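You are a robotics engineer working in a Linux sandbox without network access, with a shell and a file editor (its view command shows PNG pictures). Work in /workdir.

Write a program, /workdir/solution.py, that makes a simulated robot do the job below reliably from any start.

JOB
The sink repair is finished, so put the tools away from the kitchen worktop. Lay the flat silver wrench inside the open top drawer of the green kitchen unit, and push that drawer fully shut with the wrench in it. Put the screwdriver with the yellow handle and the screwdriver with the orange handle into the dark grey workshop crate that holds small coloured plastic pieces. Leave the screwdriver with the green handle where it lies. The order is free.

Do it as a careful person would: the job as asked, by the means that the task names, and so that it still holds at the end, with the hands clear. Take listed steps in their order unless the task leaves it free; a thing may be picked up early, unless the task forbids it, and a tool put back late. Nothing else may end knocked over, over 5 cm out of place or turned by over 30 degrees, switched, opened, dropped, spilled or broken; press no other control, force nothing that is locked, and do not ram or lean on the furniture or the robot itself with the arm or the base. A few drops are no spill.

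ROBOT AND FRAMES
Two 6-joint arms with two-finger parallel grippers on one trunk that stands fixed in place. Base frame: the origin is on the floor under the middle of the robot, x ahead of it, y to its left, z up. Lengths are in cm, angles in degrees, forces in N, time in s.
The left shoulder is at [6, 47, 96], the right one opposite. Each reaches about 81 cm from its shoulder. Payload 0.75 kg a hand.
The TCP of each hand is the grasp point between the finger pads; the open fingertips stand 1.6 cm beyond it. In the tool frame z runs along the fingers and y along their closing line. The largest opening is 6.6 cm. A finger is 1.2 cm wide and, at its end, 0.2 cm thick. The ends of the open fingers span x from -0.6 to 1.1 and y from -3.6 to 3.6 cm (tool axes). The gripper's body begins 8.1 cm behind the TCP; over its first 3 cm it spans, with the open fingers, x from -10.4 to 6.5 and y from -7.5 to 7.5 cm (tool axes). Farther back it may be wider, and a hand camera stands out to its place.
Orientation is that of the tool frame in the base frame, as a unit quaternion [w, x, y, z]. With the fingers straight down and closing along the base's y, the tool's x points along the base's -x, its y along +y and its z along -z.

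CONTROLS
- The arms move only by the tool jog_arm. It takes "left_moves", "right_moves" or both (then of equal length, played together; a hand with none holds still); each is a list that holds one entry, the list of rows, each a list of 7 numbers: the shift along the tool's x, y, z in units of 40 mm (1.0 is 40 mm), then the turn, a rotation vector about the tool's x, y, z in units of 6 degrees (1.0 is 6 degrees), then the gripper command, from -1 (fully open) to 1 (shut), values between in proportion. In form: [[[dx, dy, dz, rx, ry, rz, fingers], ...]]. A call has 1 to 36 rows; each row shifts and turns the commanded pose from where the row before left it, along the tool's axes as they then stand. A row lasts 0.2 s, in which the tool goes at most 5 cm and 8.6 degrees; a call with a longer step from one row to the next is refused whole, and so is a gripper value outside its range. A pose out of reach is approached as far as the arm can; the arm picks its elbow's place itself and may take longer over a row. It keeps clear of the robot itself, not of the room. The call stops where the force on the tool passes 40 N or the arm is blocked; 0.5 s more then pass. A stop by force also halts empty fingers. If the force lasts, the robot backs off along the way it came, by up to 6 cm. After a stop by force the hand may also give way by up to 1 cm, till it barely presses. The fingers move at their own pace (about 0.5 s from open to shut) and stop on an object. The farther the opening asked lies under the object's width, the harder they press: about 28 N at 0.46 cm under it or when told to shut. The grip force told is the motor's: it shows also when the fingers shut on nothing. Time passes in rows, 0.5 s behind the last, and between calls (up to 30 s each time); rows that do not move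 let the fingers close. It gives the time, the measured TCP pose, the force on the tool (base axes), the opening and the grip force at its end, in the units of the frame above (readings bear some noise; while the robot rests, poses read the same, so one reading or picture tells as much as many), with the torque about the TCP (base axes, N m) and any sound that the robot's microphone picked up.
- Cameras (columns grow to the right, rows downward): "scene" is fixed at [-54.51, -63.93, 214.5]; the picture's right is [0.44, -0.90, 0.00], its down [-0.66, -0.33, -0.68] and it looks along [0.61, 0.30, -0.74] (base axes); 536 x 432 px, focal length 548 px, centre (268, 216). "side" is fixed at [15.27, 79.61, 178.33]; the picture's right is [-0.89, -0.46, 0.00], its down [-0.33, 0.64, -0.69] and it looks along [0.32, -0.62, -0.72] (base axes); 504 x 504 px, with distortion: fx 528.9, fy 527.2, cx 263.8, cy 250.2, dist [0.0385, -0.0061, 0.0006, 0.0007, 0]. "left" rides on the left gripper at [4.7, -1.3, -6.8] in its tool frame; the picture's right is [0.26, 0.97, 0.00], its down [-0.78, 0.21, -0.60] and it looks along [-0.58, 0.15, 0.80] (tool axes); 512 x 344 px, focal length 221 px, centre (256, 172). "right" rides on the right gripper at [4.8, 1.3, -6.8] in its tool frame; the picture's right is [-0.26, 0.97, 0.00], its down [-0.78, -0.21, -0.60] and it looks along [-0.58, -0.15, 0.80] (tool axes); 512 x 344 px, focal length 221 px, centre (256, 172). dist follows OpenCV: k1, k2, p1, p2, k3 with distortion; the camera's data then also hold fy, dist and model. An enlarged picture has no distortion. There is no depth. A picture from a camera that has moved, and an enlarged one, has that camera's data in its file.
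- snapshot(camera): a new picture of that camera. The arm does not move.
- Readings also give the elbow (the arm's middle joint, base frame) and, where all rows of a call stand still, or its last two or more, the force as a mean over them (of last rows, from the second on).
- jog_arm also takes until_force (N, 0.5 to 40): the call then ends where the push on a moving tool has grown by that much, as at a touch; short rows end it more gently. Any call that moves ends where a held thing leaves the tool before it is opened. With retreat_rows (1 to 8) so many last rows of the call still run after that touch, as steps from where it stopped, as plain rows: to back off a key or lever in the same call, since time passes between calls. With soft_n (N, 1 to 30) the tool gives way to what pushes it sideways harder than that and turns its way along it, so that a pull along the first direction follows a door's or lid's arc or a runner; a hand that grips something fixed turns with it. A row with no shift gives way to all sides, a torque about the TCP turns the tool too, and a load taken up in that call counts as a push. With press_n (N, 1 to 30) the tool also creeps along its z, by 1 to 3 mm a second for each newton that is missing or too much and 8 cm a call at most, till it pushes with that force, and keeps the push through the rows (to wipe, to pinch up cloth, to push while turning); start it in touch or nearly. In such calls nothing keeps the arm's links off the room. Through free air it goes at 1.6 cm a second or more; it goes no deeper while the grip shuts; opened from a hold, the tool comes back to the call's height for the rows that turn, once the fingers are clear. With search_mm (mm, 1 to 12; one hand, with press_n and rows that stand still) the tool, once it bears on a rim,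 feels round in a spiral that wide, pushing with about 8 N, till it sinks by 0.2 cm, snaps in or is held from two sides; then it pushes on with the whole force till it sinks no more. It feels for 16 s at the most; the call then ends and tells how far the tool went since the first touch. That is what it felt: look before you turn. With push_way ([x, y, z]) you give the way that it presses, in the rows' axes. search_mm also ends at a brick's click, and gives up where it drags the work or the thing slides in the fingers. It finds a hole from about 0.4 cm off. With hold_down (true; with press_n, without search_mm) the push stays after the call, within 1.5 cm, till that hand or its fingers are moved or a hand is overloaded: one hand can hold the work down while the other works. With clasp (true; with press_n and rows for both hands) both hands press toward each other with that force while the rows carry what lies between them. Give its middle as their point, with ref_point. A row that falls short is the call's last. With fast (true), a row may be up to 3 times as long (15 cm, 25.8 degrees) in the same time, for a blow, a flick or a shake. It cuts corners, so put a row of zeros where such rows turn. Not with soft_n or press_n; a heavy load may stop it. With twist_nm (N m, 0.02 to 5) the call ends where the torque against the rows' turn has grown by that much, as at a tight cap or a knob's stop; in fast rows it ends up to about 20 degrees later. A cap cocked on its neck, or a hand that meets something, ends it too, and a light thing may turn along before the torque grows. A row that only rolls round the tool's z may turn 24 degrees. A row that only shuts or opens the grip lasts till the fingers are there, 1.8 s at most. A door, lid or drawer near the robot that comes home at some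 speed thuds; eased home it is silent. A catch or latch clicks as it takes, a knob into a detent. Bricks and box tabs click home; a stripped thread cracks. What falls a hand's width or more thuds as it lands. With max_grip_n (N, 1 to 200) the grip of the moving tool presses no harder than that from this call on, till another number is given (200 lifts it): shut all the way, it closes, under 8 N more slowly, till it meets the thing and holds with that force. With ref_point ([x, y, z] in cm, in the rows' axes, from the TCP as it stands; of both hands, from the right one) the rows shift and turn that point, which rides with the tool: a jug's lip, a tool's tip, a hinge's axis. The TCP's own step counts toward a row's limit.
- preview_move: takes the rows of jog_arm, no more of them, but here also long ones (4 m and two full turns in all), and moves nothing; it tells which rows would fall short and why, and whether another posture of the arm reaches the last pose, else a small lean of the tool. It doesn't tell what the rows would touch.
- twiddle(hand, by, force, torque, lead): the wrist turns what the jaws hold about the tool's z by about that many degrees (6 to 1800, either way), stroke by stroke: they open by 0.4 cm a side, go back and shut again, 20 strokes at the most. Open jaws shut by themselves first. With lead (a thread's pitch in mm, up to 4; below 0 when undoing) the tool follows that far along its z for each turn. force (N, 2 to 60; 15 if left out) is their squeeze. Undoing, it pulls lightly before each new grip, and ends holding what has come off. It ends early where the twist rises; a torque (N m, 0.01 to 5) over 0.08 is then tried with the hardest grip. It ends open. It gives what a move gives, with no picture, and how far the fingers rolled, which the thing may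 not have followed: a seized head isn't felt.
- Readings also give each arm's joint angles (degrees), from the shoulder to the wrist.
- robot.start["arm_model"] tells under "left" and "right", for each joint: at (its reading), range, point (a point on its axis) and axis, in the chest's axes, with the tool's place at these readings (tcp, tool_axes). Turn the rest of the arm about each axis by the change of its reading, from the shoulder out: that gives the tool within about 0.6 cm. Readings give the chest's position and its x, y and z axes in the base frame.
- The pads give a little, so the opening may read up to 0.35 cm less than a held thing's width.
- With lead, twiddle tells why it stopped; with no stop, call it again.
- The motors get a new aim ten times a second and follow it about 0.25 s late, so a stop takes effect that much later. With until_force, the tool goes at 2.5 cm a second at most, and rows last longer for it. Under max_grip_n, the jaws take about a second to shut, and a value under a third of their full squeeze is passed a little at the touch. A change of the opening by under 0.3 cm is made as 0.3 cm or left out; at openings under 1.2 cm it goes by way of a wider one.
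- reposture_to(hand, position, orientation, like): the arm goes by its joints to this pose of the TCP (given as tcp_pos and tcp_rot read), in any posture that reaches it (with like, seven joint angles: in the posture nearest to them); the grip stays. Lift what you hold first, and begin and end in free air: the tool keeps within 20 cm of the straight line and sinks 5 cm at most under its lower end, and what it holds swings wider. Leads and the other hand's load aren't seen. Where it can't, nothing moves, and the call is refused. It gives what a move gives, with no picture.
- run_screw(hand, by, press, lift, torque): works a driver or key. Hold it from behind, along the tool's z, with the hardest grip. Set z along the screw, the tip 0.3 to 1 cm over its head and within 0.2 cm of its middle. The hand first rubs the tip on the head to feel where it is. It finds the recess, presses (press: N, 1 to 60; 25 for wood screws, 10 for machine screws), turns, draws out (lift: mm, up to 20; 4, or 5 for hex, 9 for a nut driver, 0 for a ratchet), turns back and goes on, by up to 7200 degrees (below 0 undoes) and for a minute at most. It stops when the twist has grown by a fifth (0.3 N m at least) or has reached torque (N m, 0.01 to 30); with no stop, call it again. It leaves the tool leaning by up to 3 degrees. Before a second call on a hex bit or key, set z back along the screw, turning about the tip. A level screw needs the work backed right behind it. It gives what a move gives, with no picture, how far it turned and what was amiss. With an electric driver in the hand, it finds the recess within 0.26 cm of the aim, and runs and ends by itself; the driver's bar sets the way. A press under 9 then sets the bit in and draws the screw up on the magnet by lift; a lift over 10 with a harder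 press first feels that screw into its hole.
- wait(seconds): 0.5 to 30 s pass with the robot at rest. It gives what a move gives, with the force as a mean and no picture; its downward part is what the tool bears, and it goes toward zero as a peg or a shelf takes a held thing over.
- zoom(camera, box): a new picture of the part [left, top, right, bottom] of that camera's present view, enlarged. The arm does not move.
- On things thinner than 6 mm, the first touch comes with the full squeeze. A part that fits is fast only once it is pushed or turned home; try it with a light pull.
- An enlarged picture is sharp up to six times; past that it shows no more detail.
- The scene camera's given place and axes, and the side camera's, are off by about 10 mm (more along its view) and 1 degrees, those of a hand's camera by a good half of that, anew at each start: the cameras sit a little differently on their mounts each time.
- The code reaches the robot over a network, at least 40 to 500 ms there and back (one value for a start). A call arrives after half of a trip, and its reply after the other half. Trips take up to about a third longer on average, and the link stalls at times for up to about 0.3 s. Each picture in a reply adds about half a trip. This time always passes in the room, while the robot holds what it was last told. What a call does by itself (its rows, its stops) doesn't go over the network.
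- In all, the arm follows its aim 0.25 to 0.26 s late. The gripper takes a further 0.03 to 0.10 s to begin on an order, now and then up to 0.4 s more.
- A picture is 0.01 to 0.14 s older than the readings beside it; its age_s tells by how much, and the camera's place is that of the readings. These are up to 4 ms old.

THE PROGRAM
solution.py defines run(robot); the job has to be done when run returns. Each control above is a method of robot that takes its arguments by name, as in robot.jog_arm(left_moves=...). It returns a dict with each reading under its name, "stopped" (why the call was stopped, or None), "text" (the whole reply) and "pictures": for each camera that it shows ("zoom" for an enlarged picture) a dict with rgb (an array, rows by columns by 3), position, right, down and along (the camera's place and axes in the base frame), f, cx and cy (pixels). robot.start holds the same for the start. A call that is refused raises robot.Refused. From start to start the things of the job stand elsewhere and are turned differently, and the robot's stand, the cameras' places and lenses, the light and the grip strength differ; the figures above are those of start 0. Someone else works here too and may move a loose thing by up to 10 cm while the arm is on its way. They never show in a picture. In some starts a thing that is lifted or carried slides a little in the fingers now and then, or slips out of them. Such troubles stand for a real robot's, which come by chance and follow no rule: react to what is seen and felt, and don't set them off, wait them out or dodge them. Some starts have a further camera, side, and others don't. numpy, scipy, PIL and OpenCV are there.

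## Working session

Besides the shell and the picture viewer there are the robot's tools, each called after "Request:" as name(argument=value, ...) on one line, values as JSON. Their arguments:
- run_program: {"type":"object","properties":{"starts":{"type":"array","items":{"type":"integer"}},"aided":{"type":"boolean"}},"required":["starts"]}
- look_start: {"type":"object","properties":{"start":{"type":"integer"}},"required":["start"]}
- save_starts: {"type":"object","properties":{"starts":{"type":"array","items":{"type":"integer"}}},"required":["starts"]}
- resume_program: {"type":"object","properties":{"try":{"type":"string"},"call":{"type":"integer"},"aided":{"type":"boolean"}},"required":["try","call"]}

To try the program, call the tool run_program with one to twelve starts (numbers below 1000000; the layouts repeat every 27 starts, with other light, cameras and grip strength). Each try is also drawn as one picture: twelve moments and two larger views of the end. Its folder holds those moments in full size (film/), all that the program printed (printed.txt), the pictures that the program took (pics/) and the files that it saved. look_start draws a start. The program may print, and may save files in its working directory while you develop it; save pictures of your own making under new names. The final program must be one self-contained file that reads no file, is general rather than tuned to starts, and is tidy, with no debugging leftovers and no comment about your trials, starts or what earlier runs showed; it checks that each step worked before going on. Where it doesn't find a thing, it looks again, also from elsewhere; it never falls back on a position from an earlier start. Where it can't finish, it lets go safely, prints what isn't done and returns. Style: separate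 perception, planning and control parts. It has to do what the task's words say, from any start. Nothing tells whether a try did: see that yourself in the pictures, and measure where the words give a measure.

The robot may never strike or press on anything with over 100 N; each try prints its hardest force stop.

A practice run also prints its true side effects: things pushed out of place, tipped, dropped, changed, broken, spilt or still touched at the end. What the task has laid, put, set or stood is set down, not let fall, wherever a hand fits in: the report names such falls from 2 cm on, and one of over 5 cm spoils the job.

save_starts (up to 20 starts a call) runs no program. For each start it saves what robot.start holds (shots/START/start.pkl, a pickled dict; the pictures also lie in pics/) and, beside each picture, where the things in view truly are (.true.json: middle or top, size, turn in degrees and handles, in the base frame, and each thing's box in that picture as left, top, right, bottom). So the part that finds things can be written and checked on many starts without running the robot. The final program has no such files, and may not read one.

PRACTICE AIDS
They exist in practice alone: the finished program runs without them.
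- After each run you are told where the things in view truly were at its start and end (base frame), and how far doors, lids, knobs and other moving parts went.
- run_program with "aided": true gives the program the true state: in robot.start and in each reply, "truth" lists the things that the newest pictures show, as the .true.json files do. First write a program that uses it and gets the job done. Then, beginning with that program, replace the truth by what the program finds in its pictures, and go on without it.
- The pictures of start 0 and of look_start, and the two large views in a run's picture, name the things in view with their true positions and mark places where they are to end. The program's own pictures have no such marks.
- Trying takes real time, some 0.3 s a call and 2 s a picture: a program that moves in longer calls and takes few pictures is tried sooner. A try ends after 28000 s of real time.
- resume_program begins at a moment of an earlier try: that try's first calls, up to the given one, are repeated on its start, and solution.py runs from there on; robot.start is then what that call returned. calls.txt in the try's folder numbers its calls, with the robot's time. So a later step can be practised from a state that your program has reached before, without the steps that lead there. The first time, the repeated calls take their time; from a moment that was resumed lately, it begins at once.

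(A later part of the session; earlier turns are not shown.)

```bash
cd /workdir && cat dev/src/20_planning.py
```

```text
# ======================================================================================
# Planning
# ======================================================================================

def attitude(heading, pitch, roll=0.0):
    """Tool axes for fingers that lean `pitch` along a heading and are rolled about it.
    The hand camera trails the fingers, and they close across the heading."""
    angles = np.stack(np.broadcast_arrays(heading, roll, np.negative(pitch)), axis=-1)
    return Rotation.from_euler("ZXY", angles, degrees=True).as_matrix() * [-1.0, 1.0, -1.0]


def fingertip_points(opening):
    return box_points([-0.6, 0.6], [-opening / 2 - 0.2, opening / 2 + 0.2], [FINGERTIP])


def finger_points(opening):
    sections = [(-1.0, 1.4, 0.9), (-4.0, 2.2, 1.6), (-6.5, 1.6, 2.0)]
    return np.vstack([fingertip_points(opening)] + [
        box_points([-half, half], [-opening / 2 - thick, opening / 2 + thick], [z])
        for z, half, thick in sections])


GRIPPER_BODY = np.vstack([
    box_points([-2.4, 2.4], np.linspace(-7.5, 7.5, 7), [-8.1, -11.1]),      # finger rail
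    box_points([-3.0, 0.0, 3.0], [-3.0, 3.0], np.arange(-13.0, -24, -2.5)),  # motor and wrist
    box_points([4.2, 6.5], [-2.3, 0.0, 2.3], [-6.5, -8.8]),                 # hand camera
    box_points([-10.4, -8.0, -5.5], [-2.3, 2.3], [-9.5, -12.0, -14.5]),     # bracket opposite
])


def gripper_points(opening):
    return np.vstack([finger_points(opening), GRIPPER_BODY])


class ArmModel:
    """Tells which poses an arm reaches, elbow up and wrist not flipped."""

    def __init__(self, model, chest):
        points = np.array(model["point"]) + chest
        self.shoulder, elbow, wrist = points[1], points[3], points[5]
        self.upper, self.fore = length(elbow - self.shoulder), length(wrist - elbow)
        self.hand = length(np.array(model["tcp"]) + chest - wrist)
        self.limits = np.array(model["range"])
        _, upper_rise, fore_rise = self._links(wrist)
        self.shoulder_zero = model["at"][1] + np.degrees(upper_rise)
        self.elbow_zero = model["at"][3] - np.degrees(upper_rise - fore_rise)
        self.play = np.eye(3)   # turn from the tool axes as read to the true ones

    def _links(self, wrist):
        offset = wrist - self.shoulder
        span = length(offset)
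        rise = np.arcsin(offset[..., 2] / span)
        spread = (self.upper ** 2 - self.fore ** 2) / span
        return (span, rise + np.arccos(np.clip((span + spread) / (2 * self.upper), -1, 1)),
                rise - np.arccos(np.clip((span - spread) / (2 * self.fore), -1, 1)))

    def bearing(self, point):
        return heading_of(point - self.shoulder)

    def reserve(self, pose):
        """How far the arm is from full stretch; negative too where a joint is near its end."""
        axes = pose.rotation @ self.play.T
        closing, fingers = axes[..., 1], axes[..., 2]
        wrist = pose.position - SAG - self.hand * fingers
        span, upper_rise, fore_rise = self._links(wrist)
        outward = heading_vector(self.bearing(wrist))
        forearm = np.cos(fore_rise)[..., None] * outward + np.sin(fore_rise)[..., None] * UP
        level = np.cross(UP, outward)
        hinge = np.cross(forearm, fingers)
        bend = np.degrees(np.arctan2(length(hinge), np.sum(forearm * fingers, axis=-1)))

        def angle(first, second):
            return np.degrees(np.arctan2(length(np.cross(first, second)),
                                         np.sum(first * second, axis=-1)))

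        joint_room = np.min([
            self.limits[1, 1] - (self.shoulder_zero - np.degrees(upper_rise)),
            self.limits[3, 1] - (self.elbow_zero + np.degrees(upper_rise - fore_rise)),
            self.limits[4, 1] - angle(hinge, level),
            self.limits[5, 1] - bend,
            self.limits[6, 1] - angle(hinge, closing),
            bend - 10], axis=0)
        return np.minimum(self.upper + self.fore - span, joint_room - 4)


LEAST_RESERVE = 0.7


def strain(reserve):
    """Cost of working near full stretch, where the arm is least exact and feels least."""
    return np.where(reserve < LEAST_RESERVE, np.inf, (np.maximum(4.2 - reserve, 0) / 1.5) ** 2)


def outside(*gaps):
    """Distance from a box, given how far a point is beyond it along each axis."""
    return np.sqrt(sum(np.maximum(gap, 0) ** 2 for gap in gaps))


@dataclass
class Room:
    """What the hands must stay clear of."""
    edge: float                 # x of the worktop's front edge
    crate: Thing = None
    drawer: Drawer = None       # while it is open

    def depth_in_crate(self, points):
        """How far within the crate's walls points are, seen from above; negative outside."""
        if self.crate is None:
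            return np.full(points.shape[:-1], -np.inf)
        beyond = np.abs(self.crate.to_own(points)[..., :2]) - CRATE_SIZE / 2
        return np.maximum(-beyond.max(-1), 0) - length(np.maximum(beyond, 0))

    def depth_in_drawer(self, points):
        if self.drawer is None:
            return np.full(points.shape[:-1], -np.inf)
        return np.minimum(points[..., 0] - self.drawer.front,
                          DRAWER_WIDTH / 2 - np.abs(points[..., 1] - self.drawer.middle))

    def wall_gaps(self, points):
        """Distances from the walls of the crate and the drawer, and from the worktop."""
        x, z = points[..., 0], points[..., 2]
        return np.array([
            outside(np.abs(self.depth_in_crate(points) - 0.4) - 0.4, z - CRATE_RIM),
            outside(np.abs(self.depth_in_drawer(points) - DRAWER_WALL / 2) - DRAWER_WALL / 2, z - DRAWER_TOP),
            outside(self.edge - x, z - WORKTOP)])

    def wall_gap(self, points, floor):
        """Least distance of each set of points from all that rises above this floor."""
        gaps = self.wall_gaps(points).min(-1)
        return gaps[0] if floor >= WORKTOP else gaps.min(0)

    def gaps(self, points):
        """Distances from each of the obstacles."""
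        x, y, z = np.moveaxis(points, -1, 0)
        return np.array([*self.wall_gaps(points),
                         outside(-self.depth_in_drawer(points), z - DRAWER_FLOOR),
                         outside(self.edge + 36 - x),   # tap, bottle, jug and wall
                         outside(x - STAND_FRONT, np.abs(y) - STAND_SIDE, z - STAND_TOP)])

    def hazard(self, points):
        """How bad it is to lose a load over these places: it may end on the floor or in the sink."""
        inset, height = points[..., 0] - self.edge, points[..., 2] - WORKTOP
        caught = (self.depth_in_crate(points) > 3) | (self.depth_in_drawer(points) > 6) & (inset < LANE - 2)
        return np.where(caught, 1.0, 4 * ramp(np.abs(inset - LANE), 1, 4) + 0.25 * np.maximum(height - 5, 0))


def sample_way(*poses):
    """Closely spaced poses along straight ways through the given ones."""
    legs = []
    for start, goal in zip(poses, poses[1:]):
        far, turn = start.distance(goal)
        legs.append(start.towards(goal, np.linspace(0, 1, 2 + int(max(far / 2, turn / 8)))))
    return Pose(np.vstack([leg.position for leg in legs]), np.vstack([leg.rotation for leg in legs]))


def detours(arm, start, goal):
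    """Lists of waypoints that lead over or round what may stand between two poses."""
    def via(along, turned, rise, back):
        place = start.position + along * (goal.position - start.position)
        place[2] = max(start.position[2], goal.position[2]) + rise
        return Pose(place - back * heading_vector(arm.bearing(place)),
                    start.towards(goal, [turned]).rotation[0])

    routes = [[via(*choice)] for choice in zip(*combinations(
        [0, 0.25, 0.5, 0.75, 1], [0, 0.5, 1], [0, 4, 9], [-4, 0, 4, 9]))]
    for rise, back, pitch in zip(*combinations([0, 5, 12], [0, 6, 14], [20, 40])):
        first, last, middle = via(0, 0, rise, back), via(1, 1, rise, back), via(0.5, 0, rise, back)
        neutral = Pose(middle.position, attitude(arm.bearing(middle.position), pitch))
        routes += [[neutral], [first, last], [first, neutral, last]]
    return routes


def lane_routes(room, start, goal):
    """Lists of waypoints that lead low along the worktop's front strip, then up to the goal."""
    low = max(start.position[2], WORKTOP + 5)
    routes = []
    for inset, along, turned in zip(*combinations([LANE, LANE - 1.5, LANE - 3], np.linspace(0, 1, 6), [0, 0.5, 1])):
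        x, y = room.edge + inset, start.position[1] + along * (goal.position[1] - start.position[1])
        rotations = start.towards(goal, [turned * along, turned]).rotation
        routes.append([Pose(np.array([x, start.position[1], low]), start.rotation),
                       Pose(np.array([x, y, low]), rotations[0]),
                       Pose(np.array([x, y, max(low, goal.position[2])]), rotations[1])])
    return routes


def plan_route(arm, room, start, goal, outline, loaded=False):
    """Waypoints that take the hand (with the given outline) clear of the room to the goal.
    A load is kept low over the worktop as far as can be."""
    def least_gaps(poses):
        return room.gaps(poses.carry(outline)).min((1, 2))

    ends = start.towards(goal, [0, 1])
    wanted_gaps = np.minimum(least_gaps(ends) - 0.1, 3.5)
    wanted_reserve = min(LEAST_RESERVE, arm.reserve(ends).min() - 0.1)

    def effort(way):
        steps = length(np.diff(way.position, axis=0))
        return steps @ (1 + loaded * room.hazard(way.position[1:]))

    routes = [[]] + (lane_routes(room, start, goal) if loaded else []) + detours(arm, start, goal)
    best_cost, best = np.inf, None
    for vias in routes:
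        way = sample_way(start, *vias, goal)
        cost = effort(way) + 2 * len(vias)
        if cost >= best_cost or arm.reserve(way).min() < wanted_reserve:
            continue
        gaps = least_gaps(way)
        cost += 30 * np.maximum(wanted_gaps - gaps, 0).max()
        if cost < best_cost and (gaps >= np.minimum(wanted_gaps, 1.5)).all():
            best_cost, best = cost, vias + [goal]
        if not loaded and best_cost < start.distance(goal)[0] + 2:
            break
    if best is None:
        raise OutOfReach("there is no clear way for the hand")
    return best


def plan_rest(arm, pitch=15, heading=0):
    """A pose high before the arm's shoulder, clear of everything."""
    rotation = attitude(heading, pitch)
    wrist = arm.shoulder + [22.0, 0.0, 40.0]
    return Pose(wrist + arm.hand * rotation[:, 2], rotation)


def plan_look(arm, room, target, distance, swing=0.0):
    """A pose from which the hand camera sees the target from above, between the fingertips."""
    pitch, turn, farther = combinations(np.arange(-20, 51, 2.5), [0, -12, 12, -25, 25], [0, 4, 8])
    rotation = attitude(arm.bearing(target) + swing + turn, pitch)
    camera, sight = np.array([4.7, 0.0, -6.8]), unit(np.array([-0.42, 0.0, 1.0]))
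    poses = Pose(target - rotation @ camera - (rotation @ sight) * (distance + farther)[:, None],
                 rotation)
    outline = poses.carry(gripper_points(FULL_OPENING))
    over_things = (outline[..., 0] < room.edge + LANE) | (outline[..., 2] > WORKTOP + 13)
    clear = (room.gaps(outline).min((0, 2)) > 4) & over_things.all(-1)
    cost = ((pitch + 20) / 25) ** 2 + (turn / 15) ** 2 + farther / 4 + strain(arm.reserve(poses) - 1)
    cost[~clear] = np.inf
    if not np.isfinite(cost.min()):
        raise OutOfReach("no place to look from")
    return poses[np.argmin(cost)]


@dataclass
class Grasp:
    pose: Pose          # fingertips on the ground, astride the thing
    hover: Pose         # just above that
    pitch: float        # lean of the fingers along the thing
    skew: float         # how far the closing fingers have to turn the thing
    axis: np.ndarray    # the held thing's heading, in tool axes
    middle: np.ndarray  # its middle, in tool axes
    cost: float


def choose_grasp(arm, room, thing, section, candidates, cost):
    """The cheapest of the candidates (flip, skew, pitch, roll, offset along the thing) that the
    arm reaches clear of all walls. `section` is the thing's width and thickness."""
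    cost, flip, skew, pitch, roll, offset = np.array([cost, *candidates])[:, np.isfinite(cost)]
    width, thickness = section
    if not len(cost):
        return None
    rotation = attitude(thing.heading + flip + skew, pitch, roll)
    fingers = rotation[..., 2]
    above = -(fingertip_points(width) @ rotation[:, 2].T).min(0) - thickness / 2
    depth = above / -fingers[:, 2]
    held = thing.middle + offset[:, None] * heading_vector(thing.heading)
    poses = Pose(held - depth[:, None] * fingers, rotation)
    hovers = poses.shifted(4.0 * UP - 1.3 * heading_vector(thing.heading + flip + skew))
    cost = cost + strain(np.minimum(arm.reserve(poses), arm.reserve(hovers) + 0.5))
    order = np.argsort(cost)[:np.isfinite(cost).sum()]
    outline = gripper_points(FULL_OPENING)
    for chunk in np.array_split(order, len(order) // 500 + 1):
        gaps = [room.wall_gap(places[chunk].carry(outline), thing.middle[2]) for places in (poses, hovers)]
        for index in chunk[np.minimum(*gaps) > 1.8]:
            lean = np.radians(pitch[index])
            axis = np.array([-np.cos(lean), 0.0, np.sin(lean)]) * np.cos(np.radians(flip[index]))
            return Grasp(poses[index], hovers[index], pitch[index], skew[index], axis,
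                         depth[index] * UP - offset[index] * axis, cost[index])
    return None


def plan_wrench_grasp(arm, room, wrench):
    """The thin wrench needs both fingertips down, so the hand hardly rolls."""
    candidates = flip, skew, pitch, roll, offset = combinations(
        [0, 180], np.arange(-60, 61, 5), np.arange(0, 44, 3), [-6, -3, 0, 3, 6], np.arange(-3, 4))
    turn = wrap(wrench.heading + flip + skew - arm.bearing(wrench.middle))
    tips = wrench.middle[0] + offset * heading_vector(wrench.heading)[0]
    on_ground = (tips > room.edge + 1.5) | (wrench.middle[2] < WORKTOP)
    cost = ((skew / 8) ** 2 + (roll / 3) ** 2 + (pitch / 25) ** 2 + (offset / 1.2) ** 2
            + (turn / 90) ** 2 + np.where((np.abs(turn) < 125) & on_ground, 0, np.inf))
    return choose_grasp(arm, room, wrench, (WRENCH_WIDTH, WRENCH_THICKNESS), candidates, cost)


def plan_screwdriver_grasp(arm, room, screwdriver):
    """Fingers on the handle and over the worktop. The farther off the crate is from this arm,
    the more they lean, which gives the hand more reach."""
    far = np.inf if room.crate is None else length((room.crate.middle - arm.shoulder)[:2])
    lean = np.interp(far, [60, 70], [30, 42])
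    candidates = flip, skew, pitch, roll, offset = combinations(
        [0, 180], np.arange(-40, 41, 4), np.arange(0, 43, 3), np.arange(-18, 19, 3),
        np.arange(-2, 3.1, 0.5))
    turn = wrap(screwdriver.heading + flip + skew - arm.bearing(screwdriver.middle))
    tips = (screwdriver.middle[0] + offset * heading_vector(screwdriver.heading)[0]
            + np.tan(np.radians(pitch)) * heading_vector(screwdriver.heading + flip)[:, 0])
    cost = ((skew / 9) ** 2 + (roll / 8) ** 2 + ((pitch - lean) / 12) ** 2 + (offset / 2) ** 2
            + np.maximum(room.edge + 2.5 - tips, 0) ** 2
            + np.where((np.abs(turn) < 125) & (tips > room.edge + 1.2), 0, np.inf))
    return choose_grasp(arm, room, screwdriver, [2 * HANDLE_RADIUS] * 2, candidates, cost)


def rod_points(grasp, stations, radius):
    """Outline of a held rod in tool axes; stations count from its middle along its heading."""
    across = np.array([0.0, 1.0, 0.0])
    ring = np.array([across, -across, np.cross(grasp.axis, across), np.cross(across, grasp.axis)])
    axis = grasp.middle + np.outer(stations, grasp.axis)
    return (axis[:, None] + radius * ring).reshape(-1, 3)


def held_wrench_points(grasp):
    return rod_points(grasp, np.linspace(-0.5, 0.5, 9) * WRENCH_LENGTH, WRENCH_THICKNESS / 2)


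def held_screwdriver_points(grasp):
    shaft = -HANDLE_LENGTH / 2 - COLLAR_LENGTH - np.linspace(0, SHAFT_LENGTH, 5)
    return np.vstack([rod_points(grasp, np.linspace(-0.5, 0.5, 5) * HANDLE_LENGTH, HANDLE_RADIUS),
                      rod_points(grasp, shaft, 0.3)])


def resting_poses(grasp, middle, rotation, outline, surface):
    """Hand poses with the held thing's middle over `middle` and the lowest point on a surface."""
    position = middle - rotation @ grasp.middle
    position[..., 2] = surface - (rotation[..., 2, :] @ outline.T).min(-1)
    return Pose(position, rotation)


def plan_relay(giver, taker, room, grasp):
    """Where the one hand should lay its screwdriver on the front strip for the other to take."""
    flip = 0 if grasp.axis[0] < 0 else 180
    outline = np.vstack([held_screwdriver_points(grasp), fingertip_points(2 * HANDLE_RADIUS)])
    between = (giver.shoulder[1] + taker.shoulder[1]) / 2
    roll = np.arange(-35, 36, 5.0)
    options = []
    for y, inset, heading in zip(*combinations(between + np.arange(-2, 15, 2.0), [2.5, 3.2, 4.0], [-10, 0, 10])):
        laid = Thing(np.array([room.edge + inset, y, WORKTOP + HANDLE_RADIUS]), heading)
        poses = resting_poses(grasp, laid.middle, attitude(heading + flip, grasp.pitch, roll), outline, WORKTOP)
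        cost = strain(giver.reserve(poses.shifted(2.5 * UP))) + (roll / 20) ** 2 + 2 * (4.0 - inset) ** 2
        cost[room.wall_gap(poses.carry(gripper_points(4.0)), WORKTOP) < 3] = np.inf
        options.append((cost.min(), laid, poses[np.argmin(cost)]))
    best_cost, best = np.inf, None
    for cost, laid, pose in sorted(options, key=lambda option: option[0]):
        next_grasp = plan_screwdriver_grasp(taker, room, laid) if cost < best_cost else None
        if next_grasp is not None and cost + next_grasp.cost < best_cost:
            best_cost, best = cost + next_grasp.cost, pose
    if best is None:
        raise OutOfReach("there is no place that both hands reach")
    return best


def plan_crate_entry(arm, room, rest, outline):
    """A pose over the rim from which the hand goes straight to `rest` without touching a wall."""
    outward = heading_vector(arm.bearing(rest.position))
    best_cost, best = np.inf, None
    for back, lean in zip(*combinations([0, 3, 6, 9], [0, 6, 12, 18, 24])):
        tilt = Rotation.from_rotvec(np.cross(outward, UP) * lean, degrees=True).as_matrix()
        top = Pose(rest.position - back * outward, tilt @ rest.rotation)
        top = top.shifted((CRATE_RIM + 3.8 - top.carry(outline)[:, 2].min()) * UP)
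        way = sample_way(top, rest.shifted(3 * UP), rest)
        gap = room.wall_gap(way.carry(outline), CRATE_FLOOR).min()
        cost = (strain(arm.reserve(way).min()) + (lean / 15) ** 2 + (back / 8) ** 2
                + (np.inf if gap < 0.8 else 2 * max(3 - gap, 0) ** 2))
        if cost < best_cost:
            best_cost, best = cost, top
    return best_cost, best


def plan_crate_placement(arm, room, grasp, clutter):
    """Poses over the crate and on its floor, with the screwdriver as clear of the pieces
    as can be had."""
    crate, grip = room.crate, 2 * HANDLE_RADIUS
    flip = 0 if grasp.axis[0] < 0 else 180
    half = CRATE_SIZE / 2 - 4
    along, across, turn = combinations(np.arange(-half[0], half[0] + 0.1),
                                       np.arange(-half[1], half[1] + 0.1), np.arange(-100, 101, 10))
    middle = crate.to_world(np.stack([along, across, 0 * along], axis=-1))
    heading = arm.bearing(middle) + turn + flip

    def footprint(stations, sides):
        axis = heading_vector(heading)[:, None, None]
        return crate.to_own(middle[:, None, None] + np.array(stations)[:, None, None] * axis
                            + np.array(sides)[:, None] * np.cross(UP, axis))

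    blade = -HANDLE_LENGTH / 2 - COLLAR_LENGTH - SHAFT_LENGTH
    ends = np.abs(footprint([blade, HANDLE_LENGTH / 2], [0.0])[..., :2])
    fits = (ends < CRATE_SIZE / 2 - 2).all((1, 2, 3))
    near = length((middle - arm.shoulder)[:, :2]) < arm.upper + arm.fore + arm.hand - 4
    middle, heading = middle[fits & near], heading[fits & near]
    if not len(middle):
        raise OutOfReach("the crate is out of reach")
    held_at = -grasp.middle @ grasp.axis
    crowding = (8 * clutter.at(footprint(np.linspace(-6.5, 4.5, 9), [-0.8, 0.8])).mean((1, 2))
                + 4 * clutter.at(footprint([held_at - 0.5, held_at + 1.5], [-1.8, 1.8])).mean((1, 2))
                + 2 * clutter.at(footprint(np.linspace(blade, -7, 5), [0.0])).mean((1, 2)))

    spot, roll, raised = combinations(np.arange(len(middle)), np.arange(-32, 33, 8), [0, 6, 12, 17])
    rotation = attitude(heading[spot] - flip, grasp.pitch - raised, roll)
    low_parts = np.vstack([held_screwdriver_points(grasp), fingertip_points(grip + 1)])
    poses = resting_poses(grasp, middle[spot], rotation, low_parts, CRATE_FLOOR)
    cost = (2 * crowding[spot] + (roll / 25) ** 2 + (raised / 8) ** 2
            + strain(arm.reserve(poses.shifted(2.5 * UP))))
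    outline = np.vstack([held_screwdriver_points(grasp), gripper_points(grip + 1)])
    order = np.argsort(cost)[:min(np.isfinite(cost).sum(), 24000)]
    for chunk in np.array_split(order, len(order) // 2000 + 1):
        gap = room.wall_gap(poses[chunk].carry(outline), CRATE_FLOOR)
        headroom = poses[chunk].carry(GRIPPER_BODY)[..., 2].min(-1) - CRATE_FLOOR - PIECE_HEIGHT
        cost[chunk] += np.where((gap < 0.9) | (headroom < 0.2), np.inf,
                                np.maximum(3.5 - gap, 0) ** 2 + 2 * np.maximum(1.5 - headroom, 0) ** 2)
    best_cost, best = np.inf, None
    for index in order[np.argsort(cost[order])][:150]:
        if cost[index] >= best_cost:
            break
        entry_cost, entry = plan_crate_entry(arm, room, poses[index], outline)
        if cost[index] + entry_cost < best_cost:
            best_cost, best = cost[index] + entry_cost, (entry, poses[index])
    if best is None:
        raise OutOfReach("there is no place in the crate that the hand reaches")
    LOG('crate placement', best_cost, best[0].position, best[1].position, arm.reserve(best[0]), arm.reserve(best[1]))  #DEV
    return best


def plan_drawer_placement(arm, room, grasp):
    """Poses over the drawer and on its floor, with the wrench well inside it."""
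    drawer = room.drawer
    heading, ahead, aside = combinations(np.arange(-130, 131, 10), np.arange(-4, 5, 2.0), np.arange(-16, 17, 4.0))
    middle = np.stack([(drawer.front + DRAWER_WALL + room.edge) / 2 + ahead, drawer.middle + aside, 0 * aside], axis=-1)
    low_parts = np.vstack([held_wrench_points(grasp), fingertip_points(WRENCH_WIDTH)])
    rests = resting_poses(grasp, middle, attitude(heading, grasp.pitch), low_parts, DRAWER_FLOOR)
    tops = rests.shifted((WORKTOP + 4 - DRAWER_FLOOR) * UP)
    outline = np.vstack([low_parts, gripper_points(WRENCH_WIDTH + 1)])
    gap = np.min([room.wall_gap(rests.shifted(rise * UP).carry(outline), DRAWER_FLOOR)
                  for rise in (0, 4, 8, 12)], axis=0)
    cost = (strain(np.minimum(arm.reserve(rests), arm.reserve(tops)) - 1)
            + np.where(gap < 2.5, np.inf, np.maximum(5.5 - gap, 0) ** 2)
            + length(middle - grasp.pose.position * [1, 1, 0]) / 15
            + ((heading - heading_of(grasp.pose.rotation @ -AHEAD)) / 100) ** 2
            + (wrap(heading - arm.bearing(middle)) / 90) ** 2)
    best = np.argmin(cost)
    if not np.isfinite(cost[best]):
        raise OutOfReach("the drawer is out of reach")
    LOG('drawer placement', cost[best], heading[best], middle[best], gap[best])  #DEV
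    return tops[best], rests[best]


def plan_drawer_push(arm, room):
    """Poses above and before the drawer's front, and where the push should end. The shut
    fingertips bear beside the pull and end lying flat enough to pass under the worktop."""
    drawer = room.drawer

    def pushing(x, y, heading, pitch):
        rotation = attitude(heading, pitch)
        return Pose(np.array([x, y, PULL_HEIGHT - 1]) - rotation @ (FINGERTIP * UP), rotation)

    best_cost, best = np.inf, None
    for side, heading, pitch in zip(*combinations([-1, 1], [15, 0, -15], [40, 52, 65])):
        y = drawer.middle + side * (PULL_LENGTH / 2 + 5)
        before = pushing(drawer.front - 4.0, y, heading, pitch)
        above = before.shifted((DRAWER_TOP + 8 - PULL_HEIGHT) * UP)
        home = pushing(room.edge + RECESS, y, heading, 65)
        reserve = arm.reserve(sample_way(above, before, home.shifted(AHEAD))).min()
        stand_gap = Room(np.inf).gaps(sample_way(above, before).carry(gripper_points(0.0))).min()
        cost = (strain(reserve - 2) + abs(heading) / 15 + (65 - pitch) / 20
                + (np.inf if stand_gap < 4 else max(8 - stand_gap, 0)))
        if cost < best_cost:
            best_cost, best = cost, (above, before, home)
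    if best is None:
        raise OutOfReach("the drawer's front is out of reach")
    return best
```

```bash
cd /workdir && cat dev/src/30_control.py
```

```text
# ======================================================================================
# Control
# ======================================================================================

class Link:
    """The robot, with its latest readings and the sounds that it has heard."""

    def __init__(self, robot):
        self.robot = robot
        self.readings = robot.start
        self.clicks = 0

    def jog(self, side, rows, **options):
        try:
            self.readings = self.robot.jog_arm(**{f"{side}_moves": [rows]}, **options)
        except self.robot.Refused as refusal:
            raise Setback(f"a move was refused ({refusal})") from refusal
        self.clicks += any("click" in str(value) for name, value in self.readings.items()
                           if name != "text")
        LOG.jog(side, rows, options, self.readings, self.hands[side].arm.reserve(self.hands[side].pose))  #DEV
        return self.readings["stopped"]

    def picture(self, camera):
        return LOG.pic(self.robot.snapshot(camera=camera), self.readings)["pictures"][camera]  #DEV
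        return self.robot.snapshot(camera=camera)["pictures"][camera]


class Hand:
    """Moves one hand to true poses, making up for the play and friction of its joints."""

    SHIFT_UNIT, TURN_UNIT, MOST_ROWS = 4.0, 6.0, 36

    def __init__(self, link, side):
        self.link, self.side = link, side
        start = link.readings
        self.arm = ArmModel(start["arm_model"][side], np.array(start["chest position"]))
        self.fingers = -1.0
        self.held_width = None
        link.hands = getattr(link, 'hands', {}) | {side: self}  #DEV

    @property
    def read_pose(self):
        w, x, y, z = self.link.readings[f"{self.side}_tcp_rot"]
        return Pose(np.array(self.link.readings[f"{self.side}_tcp_pos"]),
                    Rotation.from_quat([x, y, z, w]).as_matrix())

    @property
    def pose(self):
        read = self.read_pose
        return Pose(read.position + SAG, read.rotation @ self.arm.play)

    @property
    def opening(self):
        return self.link.readings[f"{self.side}_width"]

    @property
    def is_open(self):
        return self.opening > FULL_OPENING - 0.1

    def _jog(self, steps, **options):
        rows = [[*map(float, step), self.fingers] for step in steps]
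        stopped = self.link.jog(self.side, rows, **options)
        if self.held_width is not None and self.opening < 0.4 * self.held_width:
            self.held_width = None
            raise Dropped(self)
        return stopped

    def follow(self, route, pace):
        """Go through the poses without a halt, at `pace` cm a row; tells whether nothing stopped it."""
        poses = [self.read_pose] + [Pose(pose.position - SAG, pose.rotation @ self.arm.play.T) for pose in route]
        steps = []
        for start, goal in zip(poses, poses[1:]):
            far, turn = start.distance(goal)
            way = start.towards(goal, np.linspace(0, 1, 2 + int(max(far / pace, turn / min(7.0, 3 * pace)))))
            before = np.swapaxes(way.rotation[:-1], 1, 2)
            shifts = (before @ np.diff(way.position, axis=0)[..., None])[..., 0]
            turns = Rotation.from_matrix(before @ way.rotation[1:]).as_rotvec(degrees=True)
            steps += list(np.hstack([shifts / self.SHIFT_UNIT, turns / self.TURN_UNIT]))
        return not any(self._jog(steps[first:first + self.MOST_ROWS])
                       for first in range(0, len(steps), self.MOST_ROWS))

    def move(self, goal, pace=3.0, within=1.0):
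        """Go straight to the goal, and close in till it is near enough. Near full stretch the
        joints' friction alone can read as a stop, so there the hand creeps on more often."""
        moves = stops = 0
        while moves < 5:
            far, turn = self.pose.distance(goal)
            if far < within and turn < 3.0:
                return
            if stops > (8 if self.arm.reserve(self.pose) < 3.5 else 1):
                raise Setback("the hand met something on its way")
            if self.follow([goal], pace if far > 3 and not stops else min(pace, 0.8)):
                moves += 1
            else:
                stops += 1
        far, turn = self.pose.distance(goal)
        if far > within + 1.5 or turn > 8.0:
            raise Setback("the hand did not get to its place")

    def rise(self, height):
        """Straight up by that much, giving up reach where the arm would be stretched."""
        goal = self.pose.shifted(height * UP)
        inward = -heading_vector(self.arm.bearing(goal.position))
        for _ in range(12):
            if self.arm.reserve(goal) < LEAST_RESERVE:
                goal = goal.shifted(0.5 * inward)
        self.move(goal, pace=1.0, within=0.8)

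    def set_opening(self, opening, **options):
        self.fingers = float(np.clip(1 - 2 * opening / FULL_OPENING, -1, 1))
        self._jog(np.zeros((1, 6)), **options)

    def press(self, way, force, most, rows=3):
        """Creep along `way` till the hand bears on something; tells whether it does
        within `most` cm."""
        start = self.pose.position
        still = 0
        for _ in range(int(5 + 3 * most)):
            before = self.pose
            if self._jog(np.zeros((rows, 6)), press_n=force,
                         push_way=[float(part) for part in before.rotation.T @ way]):
                return True
            still = still + 1 if (self.pose.position - before.position) @ way < 0.06 else 0
            if still == 2:
                return True
            if (self.pose.position - start) @ way > most:
                break
        return False

    def grip(self, narrowest, widest):
        """Shut the fingers; tells whether they hold something of the right width."""
        self.set_opening(0.0)
        self._jog(np.zeros((2, 6)))
        if narrowest < self.opening < widest:
            self.held_width = self.opening
        return self.held_width is not None

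    def release(self, gap):
        """Open the fingers by `gap`."""
        self.held_width = None
        self.set_opening(self.opening + gap)
        self._jog(np.zeros((2, 6)))
```

```bash
cd /workdir && cat dev/src/40_job.py
```

```text
# ======================================================================================
# The job
# ======================================================================================

@dataclass(frozen=True)
class Tool:
    """How to find, grip and carry one of the tools."""
    name: str
    find: object        # (view, zone) -> Thing or None
    plan_grasp: object  # (arm, room, thing) -> Grasp or None
    outline: object     # grasp -> its points in tool axes
    widths: tuple       # least and greatest opening of a good grip
    opening: float      # with which the fingers come down
    lift: float         # how far it goes straight up before it is carried off
    period: float       # 180 if its two ends need not be told apart


WRENCH = Tool("wrench", find_wrench, plan_wrench_grasp, held_wrench_points, (0.8, 2.5), 4.0, 3.8, 180)
SCREWDRIVERS = [Tool(f"{colour} screwdriver", partial(find_screwdriver, colour=colour),
                     plan_screwdriver_grasp, held_screwdriver_points, (1.7, 2.7), 5.2, 1.5, 360)
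                for colour in ("orange", "yellow")]


class Job:
    """The right hand serves the drawer and the left one the crate."""

    def __init__(self, robot):
        self.link = Link(robot)
        self.left, self.right = Hand(self.link, "left"), Hand(self.link, "right")
        pictures = robot.start["pictures"]
        self.cameras = {hand: HandCamera(pictures[hand.side]) for hand in (self.left, self.right)}
        scene = View.of(pictures["scene"])
        self.scene_axes = levelling_turn(scene, 1.0) @ scene.axes
        self.scene_error = np.zeros(3)  # places as the scene camera sees them, less the left hand's
        self.room = Room(np.inf)
        self.clutter = None
        self.loads = {}     # for each hand, the tool and the grasp that it took last
        self.last_held = {}  # for each tool that was lifted, where the fingers last had it
        self.laid = set()   # tools that were set down in their places
        self.fallen = set()  # tools that fell into their places

    # ---- looking

    def overview(self):
        view = View.of(self.link.picture("scene"))
        return replace(view, position=view.position - self.scene_error, axes=self.scene_axes)

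    def glance(self, hand):
        """The view from where the hand is."""
        self.open(hand)
        picture = self.link.picture(hand.side)
        view, hand.arm.play = self.cameras[hand].view(picture, hand.read_pose, self.room.crate)
        LOG.view(view, hand)  #DEV
        return view

    def look(self, hand, target, distance=31.0, swing=0.0):
        """The view of a target from above; it also tells where the edge is for this hand."""
        self.open(hand)
        self.travel(hand, plan_look(hand.arm, self.room, target, distance, swing))
        view = self.glance(hand)
        edge, clarity = find_edge(view, self.room.edge, 3.5)
        if clarity > 0.45:
            self.room.edge = edge
        return view

    def search(self, hand, name, find, guess, spots, distance):
        """Look at the guess and at each spot, then again from the sides, till `find` tells of something."""
        targets = spots if guess is None else [guess] + spots
        for swing in (0, 35, -35):
            for target in targets:
                try:
                    found = find(self.look(hand, target, distance, swing))
                except OutOfReach:
                    continue
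                LOG('search', name, target, found, LOG.best)  #DEV
                if found is not None:
                    return found
        raise Setback(f"the {name} is not to be seen")

    def worktop(self, *hands):
        """The part of the worktop that one of these hands might reach."""
        shoulders = np.array([hand.arm.shoulder[:2] for hand in hands])
        return Zone(np.array([self.room.edge - 1, -110]), np.array([self.room.edge + 33, 110]), WORKTOP,
                    admits=lambda points: length(points[..., None, :2] - shoulders).min(-1) < 81)

    def home_of(self, tool):
        """The floor of the drawer or the crate."""
        room = self.room
        if tool is WRENCH:
            middle = np.array([room.edge - 25, room.drawer.middle])
            return Zone.around(middle, 30, DRAWER_FLOOR,
                               admits=lambda points: room.depth_in_drawer(points) > DRAWER_WALL + 1)
        return Zone.around(room.crate.middle, 25, CRATE_FLOOR + PIECE_HEIGHT / 2,
                           admits=lambda points: room.depth_in_crate(points) > 1)

    def spot(self, tool, view):
        """Where the view shows the tool: on the worktop or, once it has been lifted, in its home."""
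        hands = [self.right] if tool is WRENCH else [self.left, self.right]
        things = [tool.find(view.without(self.room.crate, 0.5), self.worktop(*hands))]
        if tool in self.last_held:
            things.append(tool.find(view, self.home_of(tool)))
        return max(filter(None, things), key=lambda thing: thing.score, default=None)

    def locate(self, hand, tool, guess=None):
        """Where the tool lies, as the hand's camera sees it from near by."""
        LOG.tag = 'locate ' + tool.name  #DEV
        room, y = self.room, hand.arm.shoulder[1]
        shares = (0.7, 1.1, 0.3, -0.1) if tool is WRENCH else (0.3, -0.1, 0.7, 1.1)
        spots = [np.array([room.edge + 8, share * y, WORKTOP]) for share in shares]
        if tool in self.last_held:
            spots.insert(0, np.array([*self.last_held[tool].middle[:2], WORKTOP]))
            spots.insert(1, np.array([room.edge - 10, room.drawer.middle + 8, DRAWER_FLOOR])
                         if tool is WRENCH else room.crate.middle)
        find = partial(self.spot, tool)
        guess = guess or find(self.overview())
        thing = self.search(hand, tool.name, find, guess and guess.middle, spots, 31.0)
        if guess is None or length(thing.middle - guess.middle) > 6:
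            with suppress(OutOfReach):
                thing = find(self.look(hand, thing.middle)) or thing
        return thing

    def survey(self):
        """Find the worktop's edge and the crate, and let each camera see its fingers against the wall."""
        LOG.tag = 'survey'  #DEV
        scene = self.overview()
        edge, clarity = find_edge(scene, 60.0, 25.0)
        for hand in (self.left, self.right):
            if clarity < 0.3:
                edge, clarity = find_edge(self.glance(hand), 60.0, 25.0)
        if clarity < 0.3:
            raise Setback("the worktop is not to be seen")
        self.room.edge = edge
        self.room.crate = find_crate(scene, self.worktop(self.left))
        LOG('survey', edge, clarity, self.room.crate)  #DEV
        for hand in (self.left, self.right):
            self.travel(hand, plan_rest(hand.arm, 58, -25 * np.sign(hand.arm.shoulder[1])))
            self.glance(hand)
            self.park(hand)

    def survey_drawer(self):
        """Find the open drawer, then look at it again with its nearer end in full view."""
        LOG.tag = 'drawer'  #DEV
        hand, room = self.right, self.room
        y = hand.arm.shoulder[1]
        find = partial(find_drawer, zone=self.before_unit())
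        spots = [np.array([room.edge - 18, y + aside, DRAWER_TOP]) for aside in (-13, -33, 7)]
        room.drawer = drawer = self.search(hand, "open drawer", find, None, spots, 45.0)
        target = np.array([drawer.front + 10, drawer.middle + 14, DRAWER_TOP])
        if length(target - spots[0]) > 6:
            room.drawer = find(self.look(hand, target, 45.0)) or drawer
        LOG('drawer', room.drawer)  #DEV

    def before_unit(self):
        """Where the front of an open drawer may be."""
        y = self.right.arm.shoulder[1]
        return Zone(np.array([self.room.edge - 45, y - 60]), np.array([self.room.edge - 6, y + 30]), DRAWER_TOP)

    def survey_crate(self, scenes, tool, thing):
        """The scene camera sees the crate best; a tool that the left hand has just located
        tells how far off that camera is. The hand's own view adds to the map of the pieces."""
        LOG.tag = 'crate'  #DEV
        hand, room = self.left, self.room
        for scene in scenes:
            twin = tool.find(scene.without(room.crate, 0.5), Zone.around(thing.middle, 3.2, WORKTOP))
            LOG('twin', twin, LOG.best)  #DEV
            if twin is not None and twin.score > 0.66 and abs(wrap(twin.heading - thing.heading)) < 8:
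                error = twin.middle - thing.middle
                self.scene_error = self.scene_error + error
                scenes = [replace(scene, position=scene.position - error) for scene in scenes]
                break
        sightings = [(scene, find_crate(scene, self.worktop(hand))) for scene in scenes]
        sightings = sorted((pair for pair in sightings if pair[1]), key=lambda pair: pair[1].score)
        LOG('scene error', self.scene_error, [pair[1] for pair in sightings])  #DEV
        if sightings:
            room.crate = sightings[-1][1]
            view = self.look(hand, room.crate.middle - 5 * AHEAD, 38.0)
            crate = find_crate(view, Zone.around(room.crate.middle, 3.0, WORKTOP, room.crate.heading))
            LOG('hand crate', crate)  #DEV
            self.clutter = Clutter(*([(view, crate)] if crate else []), sightings[-1])
            return

        def find(view):
            crate = find_crate(view, self.worktop(hand))
            return crate and (crate, Clutter((view, crate)))

        spots = [np.array([room.edge + 10, hand.arm.shoulder[1] + aside, WORKTOP]) for aside in (0, -20, 20)]
        room.crate, self.clutter = self.search(hand, "crate", find, None, spots, 42.0)

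    def crate_has_moved(self):
        """Tells whether the scene camera sees the crate elsewhere now, and takes note of where."""
        LOG.tag = 'watch'  #DEV
        scene, crate = self.overview(), self.room.crate
        there = find_crate(scene, Zone.around(crate.middle, 1.0, WORKTOP, crate.heading))
        if there is not None and there.score > crate.score - 0.15:
            return False
        now = find_crate(scene, Zone.around(crate.middle, 13.0, WORKTOP))
        LOG('watch', crate, there, now)  #DEV
        if now is None or there is not None and now.score < there.score + 0.12:
            return False
        self.room.crate = replace(now, heading=crate.heading + wrap(now.heading - crate.heading, 180))
        return True

    # ---- moving

    def open(self, hand):
        if not hand.is_open:
            hand.set_opening(FULL_OPENING)

    def travel(self, hand, goal, within=1.0):
        """Take the empty hand clear of everything to the goal."""
        *vias, _ = plan_route(hand.arm, self.room, hand.pose, goal, gripper_points(hand.opening))
        for pose in vias:
            hand.move(pose, within=1.5)
        hand.move(goal, within=within)

    def carry(self, hand, goal):
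        """Take the loaded hand to the goal in one smooth move."""
        tool, grasp = self.loads[hand]
        outline = np.vstack([gripper_points(hand.opening), tool.outline(grasp)])
        for pace in (2.5, 1.5, 1.0, 1.0, 1.0):
            route = plan_route(hand.arm, self.room, hand.pose, goal, outline, loaded=True)
            LOG('carry', *[pose.position for pose in route])  #DEV
            if hand.follow(route, pace):
                return hand.move(goal, within=1.5)
        raise Setback("the hand met something on its way")

    def park(self, hand):
        rest = plan_rest(hand.arm)
        if hand.pose.distance(rest)[0] > 4:
            self.travel(hand, rest, within=2.0)

    def approach(self, hand, tool, thing):
        """Bring the open hand over the thing and see that it still lies there. The near view
        tells best where it is sideways, but not lengthways."""
        confirmed = False
        for _ in range(5):
            grasp = tool.plan_grasp(hand.arm, self.room, thing)
            if grasp is None:
                raise OutOfReach(f"the {tool.name} is out of reach")
            LOG('grasp', tool.name, thing, 'pitch', grasp.pitch, 'skew', grasp.skew, 'cost', grasp.cost, grasp.pose.position)  #DEV
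            self.travel(hand, grasp.hover, within=0.7)
            LOG.tag = 'hover ' + tool.name  #DEV
            floor = WORKTOP if thing.middle[2] > WORKTOP else DRAWER_FLOOR
            seen = tool.find(self.glance(hand), Zone.around(thing.middle, 3.5, floor, thing.heading))
            LOG('hover saw', seen, seen and thing.to_own(seen.middle), LOG.best)  #DEV
            if seen is not None:
                along, across, _ = thing.to_own(seen.middle)
                turn = wrap(seen.heading - thing.heading, tool.period)
                if abs(across) < 1.8 and abs(turn) < 10 and (confirmed or abs(along) < 2.8):
                    seen.middle -= along * heading_vector(thing.heading + turn)
                    grasp = tool.plan_grasp(hand.arm, self.room, seen) or grasp
                    if hand.pose.distance(grasp.hover)[1] > 15:
                        self.travel(hand, grasp.hover, within=0.7)
                    return grasp
            if confirmed:
                return grasp
            before, thing = thing, self.locate(hand, tool, thing)
            confirmed = length(thing.middle - before.middle) < 1.2
        raise Setback(f"the {tool.name} is not where it was seen")

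    def take(self, hand, tool, grasp, slack=0.0):
        """From the hover, feel for the ground (up to `slack` cm high), grip the tool and lift it."""
        hand.set_opening(tool.opening + abs(grasp.skew) / 20)
        hand.move(grasp.pose.shifted(2.6 * UP), pace=1.0, within=0.5)
        hand.move(grasp.pose.shifted((0.9 + slack) * UP), pace=0.6, within=0.5)
        hand.press(-UP, 3, most=1.8 + slack)
        LOG('touch', hand.pose.position - grasp.pose.position)  #DEV
        if hand.pose.position[2] - grasp.pose.position[2] > 1.2 + slack:
            raise Setback("the fingers came down on something")
        if not hand.grip(*tool.widths):
            raise Setback(f"the fingers missed the {tool.name}")
        LOG('grip', hand.opening)  #DEV
        self.loads[hand] = tool, grasp
        self.note_load(hand)
        hand.rise(tool.lift)

    def note_load(self, hand):
        """Remember where the hand has its load now, or has just lost it."""
        tool, grasp = self.loads[hand]
        self.last_held[tool] = Thing(hand.pose.carry(grasp.middle[None])[0],
                                     heading_of(hand.pose.rotation @ grasp.axis))

    def lay(self, hand, rest, slack):
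        """Lower the load till it rests, at `rest` or up to `slack` cm higher, and let go."""
        hand.move(rest.shifted((slack + 0.6) * UP), pace=2.0, within=0.6)
        with suppress(Dropped):     # this near the ground it is as good as laid
            if not hand.press(-UP, 3, most=slack + 2.5):
                raise Setback("there is nothing under the load")
            LOG('laid', hand.pose.position - rest.position)  #DEV
            hand.release(1.0)
        self.note_load(hand)

    def put(self, hand, tool, entry, rest, slack):
        """Lay the load down in its home and back out."""
        self.lay(hand, rest, slack)
        self.laid.add(tool)
        hand.rise(3.0)
        hand.move(entry, pace=1.5, within=2.0)

    def confirm(self, hand, tool):
        """See that the tool lies where it was laid, or at least in its home."""
        LOG.tag = 'check ' + tool.name  #DEV
        spot = self.last_held[tool]
        zone = Zone.around(spot.middle, 4.0, self.home_of(tool).height, spot.heading)
        seen = tool.find(self.look(hand, spot.middle), zone)
        LOG('check', spot, seen, LOG.best)  #DEV
        if seen is None and not self.is_in_place(tool, self.locate(hand, tool)):
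            self.laid.discard(tool)
            raise Setback(f"the {tool.name} did not stay in its place")

    def settle(self, hand, tool, thing, slack):
        """A tool that fell into its home is taken up again and set down properly."""
        self.fallen.add(tool)
        grasp = self.approach(hand, tool, thing)
        self.take(hand, tool, grasp, slack)
        self.put(hand, tool, grasp.hover, grasp.pose, slack + 0.6)

    def recover(self, hand):
        """Get the hand free and empty after a setback; a load goes back where it lay."""
        try:
            if hand.held_width is not None:
                rest = self.loads[hand][1].pose
                self.carry(hand, rest.shifted(3 * UP))
                self.lay(hand, rest, 0.5)
            if self.room.gaps(hand.pose.carry(gripper_points(hand.opening))).min() < 3:
                hand.set_opening(min(hand.opening + 1.0, FULL_OPENING))
                hand.rise(4.0)
        except Setback as setback:
            print(f"While clearing the {hand.side} hand: {setback}.")

    # ---- the steps

    def is_in_place(self, tool, thing):
        return thing.middle[2] < WORKTOP if tool is WRENCH else self.room.depth_in_crate(thing.middle) > 0

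    def fetch_wrench(self, hand):
        if self.room.drawer is None:
            self.survey_drawer()
        wrench = self.locate(hand, WRENCH)
        if self.is_in_place(WRENCH, wrench):
            return self.settle(hand, WRENCH, wrench, 0.0)
        grasp = self.approach(hand, WRENCH, wrench)
        top, rest = plan_drawer_placement(hand.arm, self.room, grasp)
        self.take(hand, WRENCH, grasp)
        self.carry(hand, top)
        self.put(hand, WRENCH, top, rest, 1.0)

    def shut_drawer(self):
        hand, room = self.right, self.room
        above, before, home = plan_drawer_push(hand.arm, room)
        self.travel(hand, above)
        hand.set_opening(0.0)
        hand.move(before, pace=2.0)
        clicks = self.link.clicks
        try:
            hand.follow([home.shifted(-3 * AHEAD)], pace=0.7)
            for force in (7, 14, 22, 30):
                hand.press(AHEAD, force, most=max(home.position[0] - hand.pose.position[0], 0) + 2.5)
                gap = home.position[0] - hand.pose.position[0]
                LOG('pushed', force, gap, self.link.clicks - clicks)  #DEV
                if gap < 1.5 and self.link.clicks > clicks:
                    break
        finally:
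            hand.move(hand.pose.shifted(-min(14.0, hand.pose.position[0] - before.position[0]) * AHEAD), pace=2.0, within=2.0)
            hand.move(hand.pose.shifted(16 * UP), within=2.0)
        LOG.tag = 'shut'  #DEV
        view = self.look(hand, np.array([room.edge - 12, room.drawer.middle + 14, DRAWER_TOP]), 45.0)
        if gap > 1.5 or find_drawer(view, self.before_unit()) is not None:
            raise Setback("the drawer is still open")
        room.drawer = None

    def relay(self, tool, thing):
        """The right hand shifts the screwdriver along the worktop into the left one's reach."""
        hand = self.right
        self.park(self.left)
        grasp = self.approach(hand, tool, self.locate(hand, tool, thing))
        rest = plan_relay(hand.arm, self.left.arm, self.room, grasp)
        LOG('relay', rest.position, heading_of(rest.rotation @ grasp.axis), 'roll', np.degrees(np.arcsin(rest.rotation[2, 1])))  #DEV
        self.take(hand, tool, grasp)
        self.carry(hand, rest.shifted(2.5 * UP))
        self.lay(hand, rest, 0.3)
        hand.rise(3.0)
        self.park(hand)
        return self.last_held[tool]

    def fetch_screwdriver(self, hand, tool):
        room = self.room
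        self.park(self.right)
        self.park(hand)
        scene = self.overview()
        thing = self.locate(hand, tool, self.spot(tool, scene))
        if self.is_in_place(tool, thing):
            return self.settle(hand, tool, thing, 1.5)
        grasp = tool.plan_grasp(hand.arm, room, thing)
        if (grasp is None or grasp.cost > 4.5) and thing.middle[1] < 8:
            thing = self.relay(tool, thing)
            scene = self.overview()
            thing = self.locate(hand, tool, thing)
        self.survey_crate([self.overview(), scene], tool, thing)
        grasp = self.approach(hand, tool, thing)
        self.crate_has_moved()
        entry, rest = plan_crate_placement(hand.arm, room, grasp, self.clutter)
        self.take(hand, tool, grasp)
        self.carry(hand, entry)
        if self.crate_has_moved():
            entry, rest = plan_crate_placement(hand.arm, room, grasp, self.clutter)
            self.carry(hand, entry)
        self.put(hand, tool, entry, rest, PIECE_HEIGHT)

    def stow(self, tool):
        hand = self.right if tool is WRENCH else self.left
        if tool not in self.laid:
            self.fetch_wrench(hand) if tool is WRENCH else self.fetch_screwdriver(hand, tool)
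        self.confirm(hand, tool)

    def attempt(self, aim, step, tries=4):
        for _ in range(tries):
            try:
                LOG('=====', aim)  #DEV
                step()
                return True
            except Setback as setback:
                print(f"While trying to {aim}: {setback}.")
                LOG('SETBACK', setback)  #DEV
                if isinstance(setback, Dropped):
                    self.note_load(setback.hand)
                for hand in (self.left, self.right):
                    self.recover(hand)
        print(f"Not done: {aim}.")
        return False


def run(robot):
    try: _run(robot)  #DEV
    finally: LOG.save()  #DEV
def _run(robot):  #DEV
    LOG.truth = robot.start.get('truth'); LOG.pic(robot.start, robot.start)  #DEV
    job = Job(robot)
    if not job.attempt("find the worktop", job.survey):
        return
    job.attempt("lay the wrench in the drawer", partial(job.stow, WRENCH))
    if WRENCH in job.laid | job.fallen:
        job.attempt("shut the drawer", job.shut_drawer)
    for tool in SCREWDRIVERS:
        job.attempt(f"put the {tool.name} into the crate", partial(job.stow, tool))
    for hand in (job.left, job.right):
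        job.attempt(f"take the {hand.side} hand clear", partial(job.park, hand))
    LOG.tag = 'end'; job.overview()  #DEV
```

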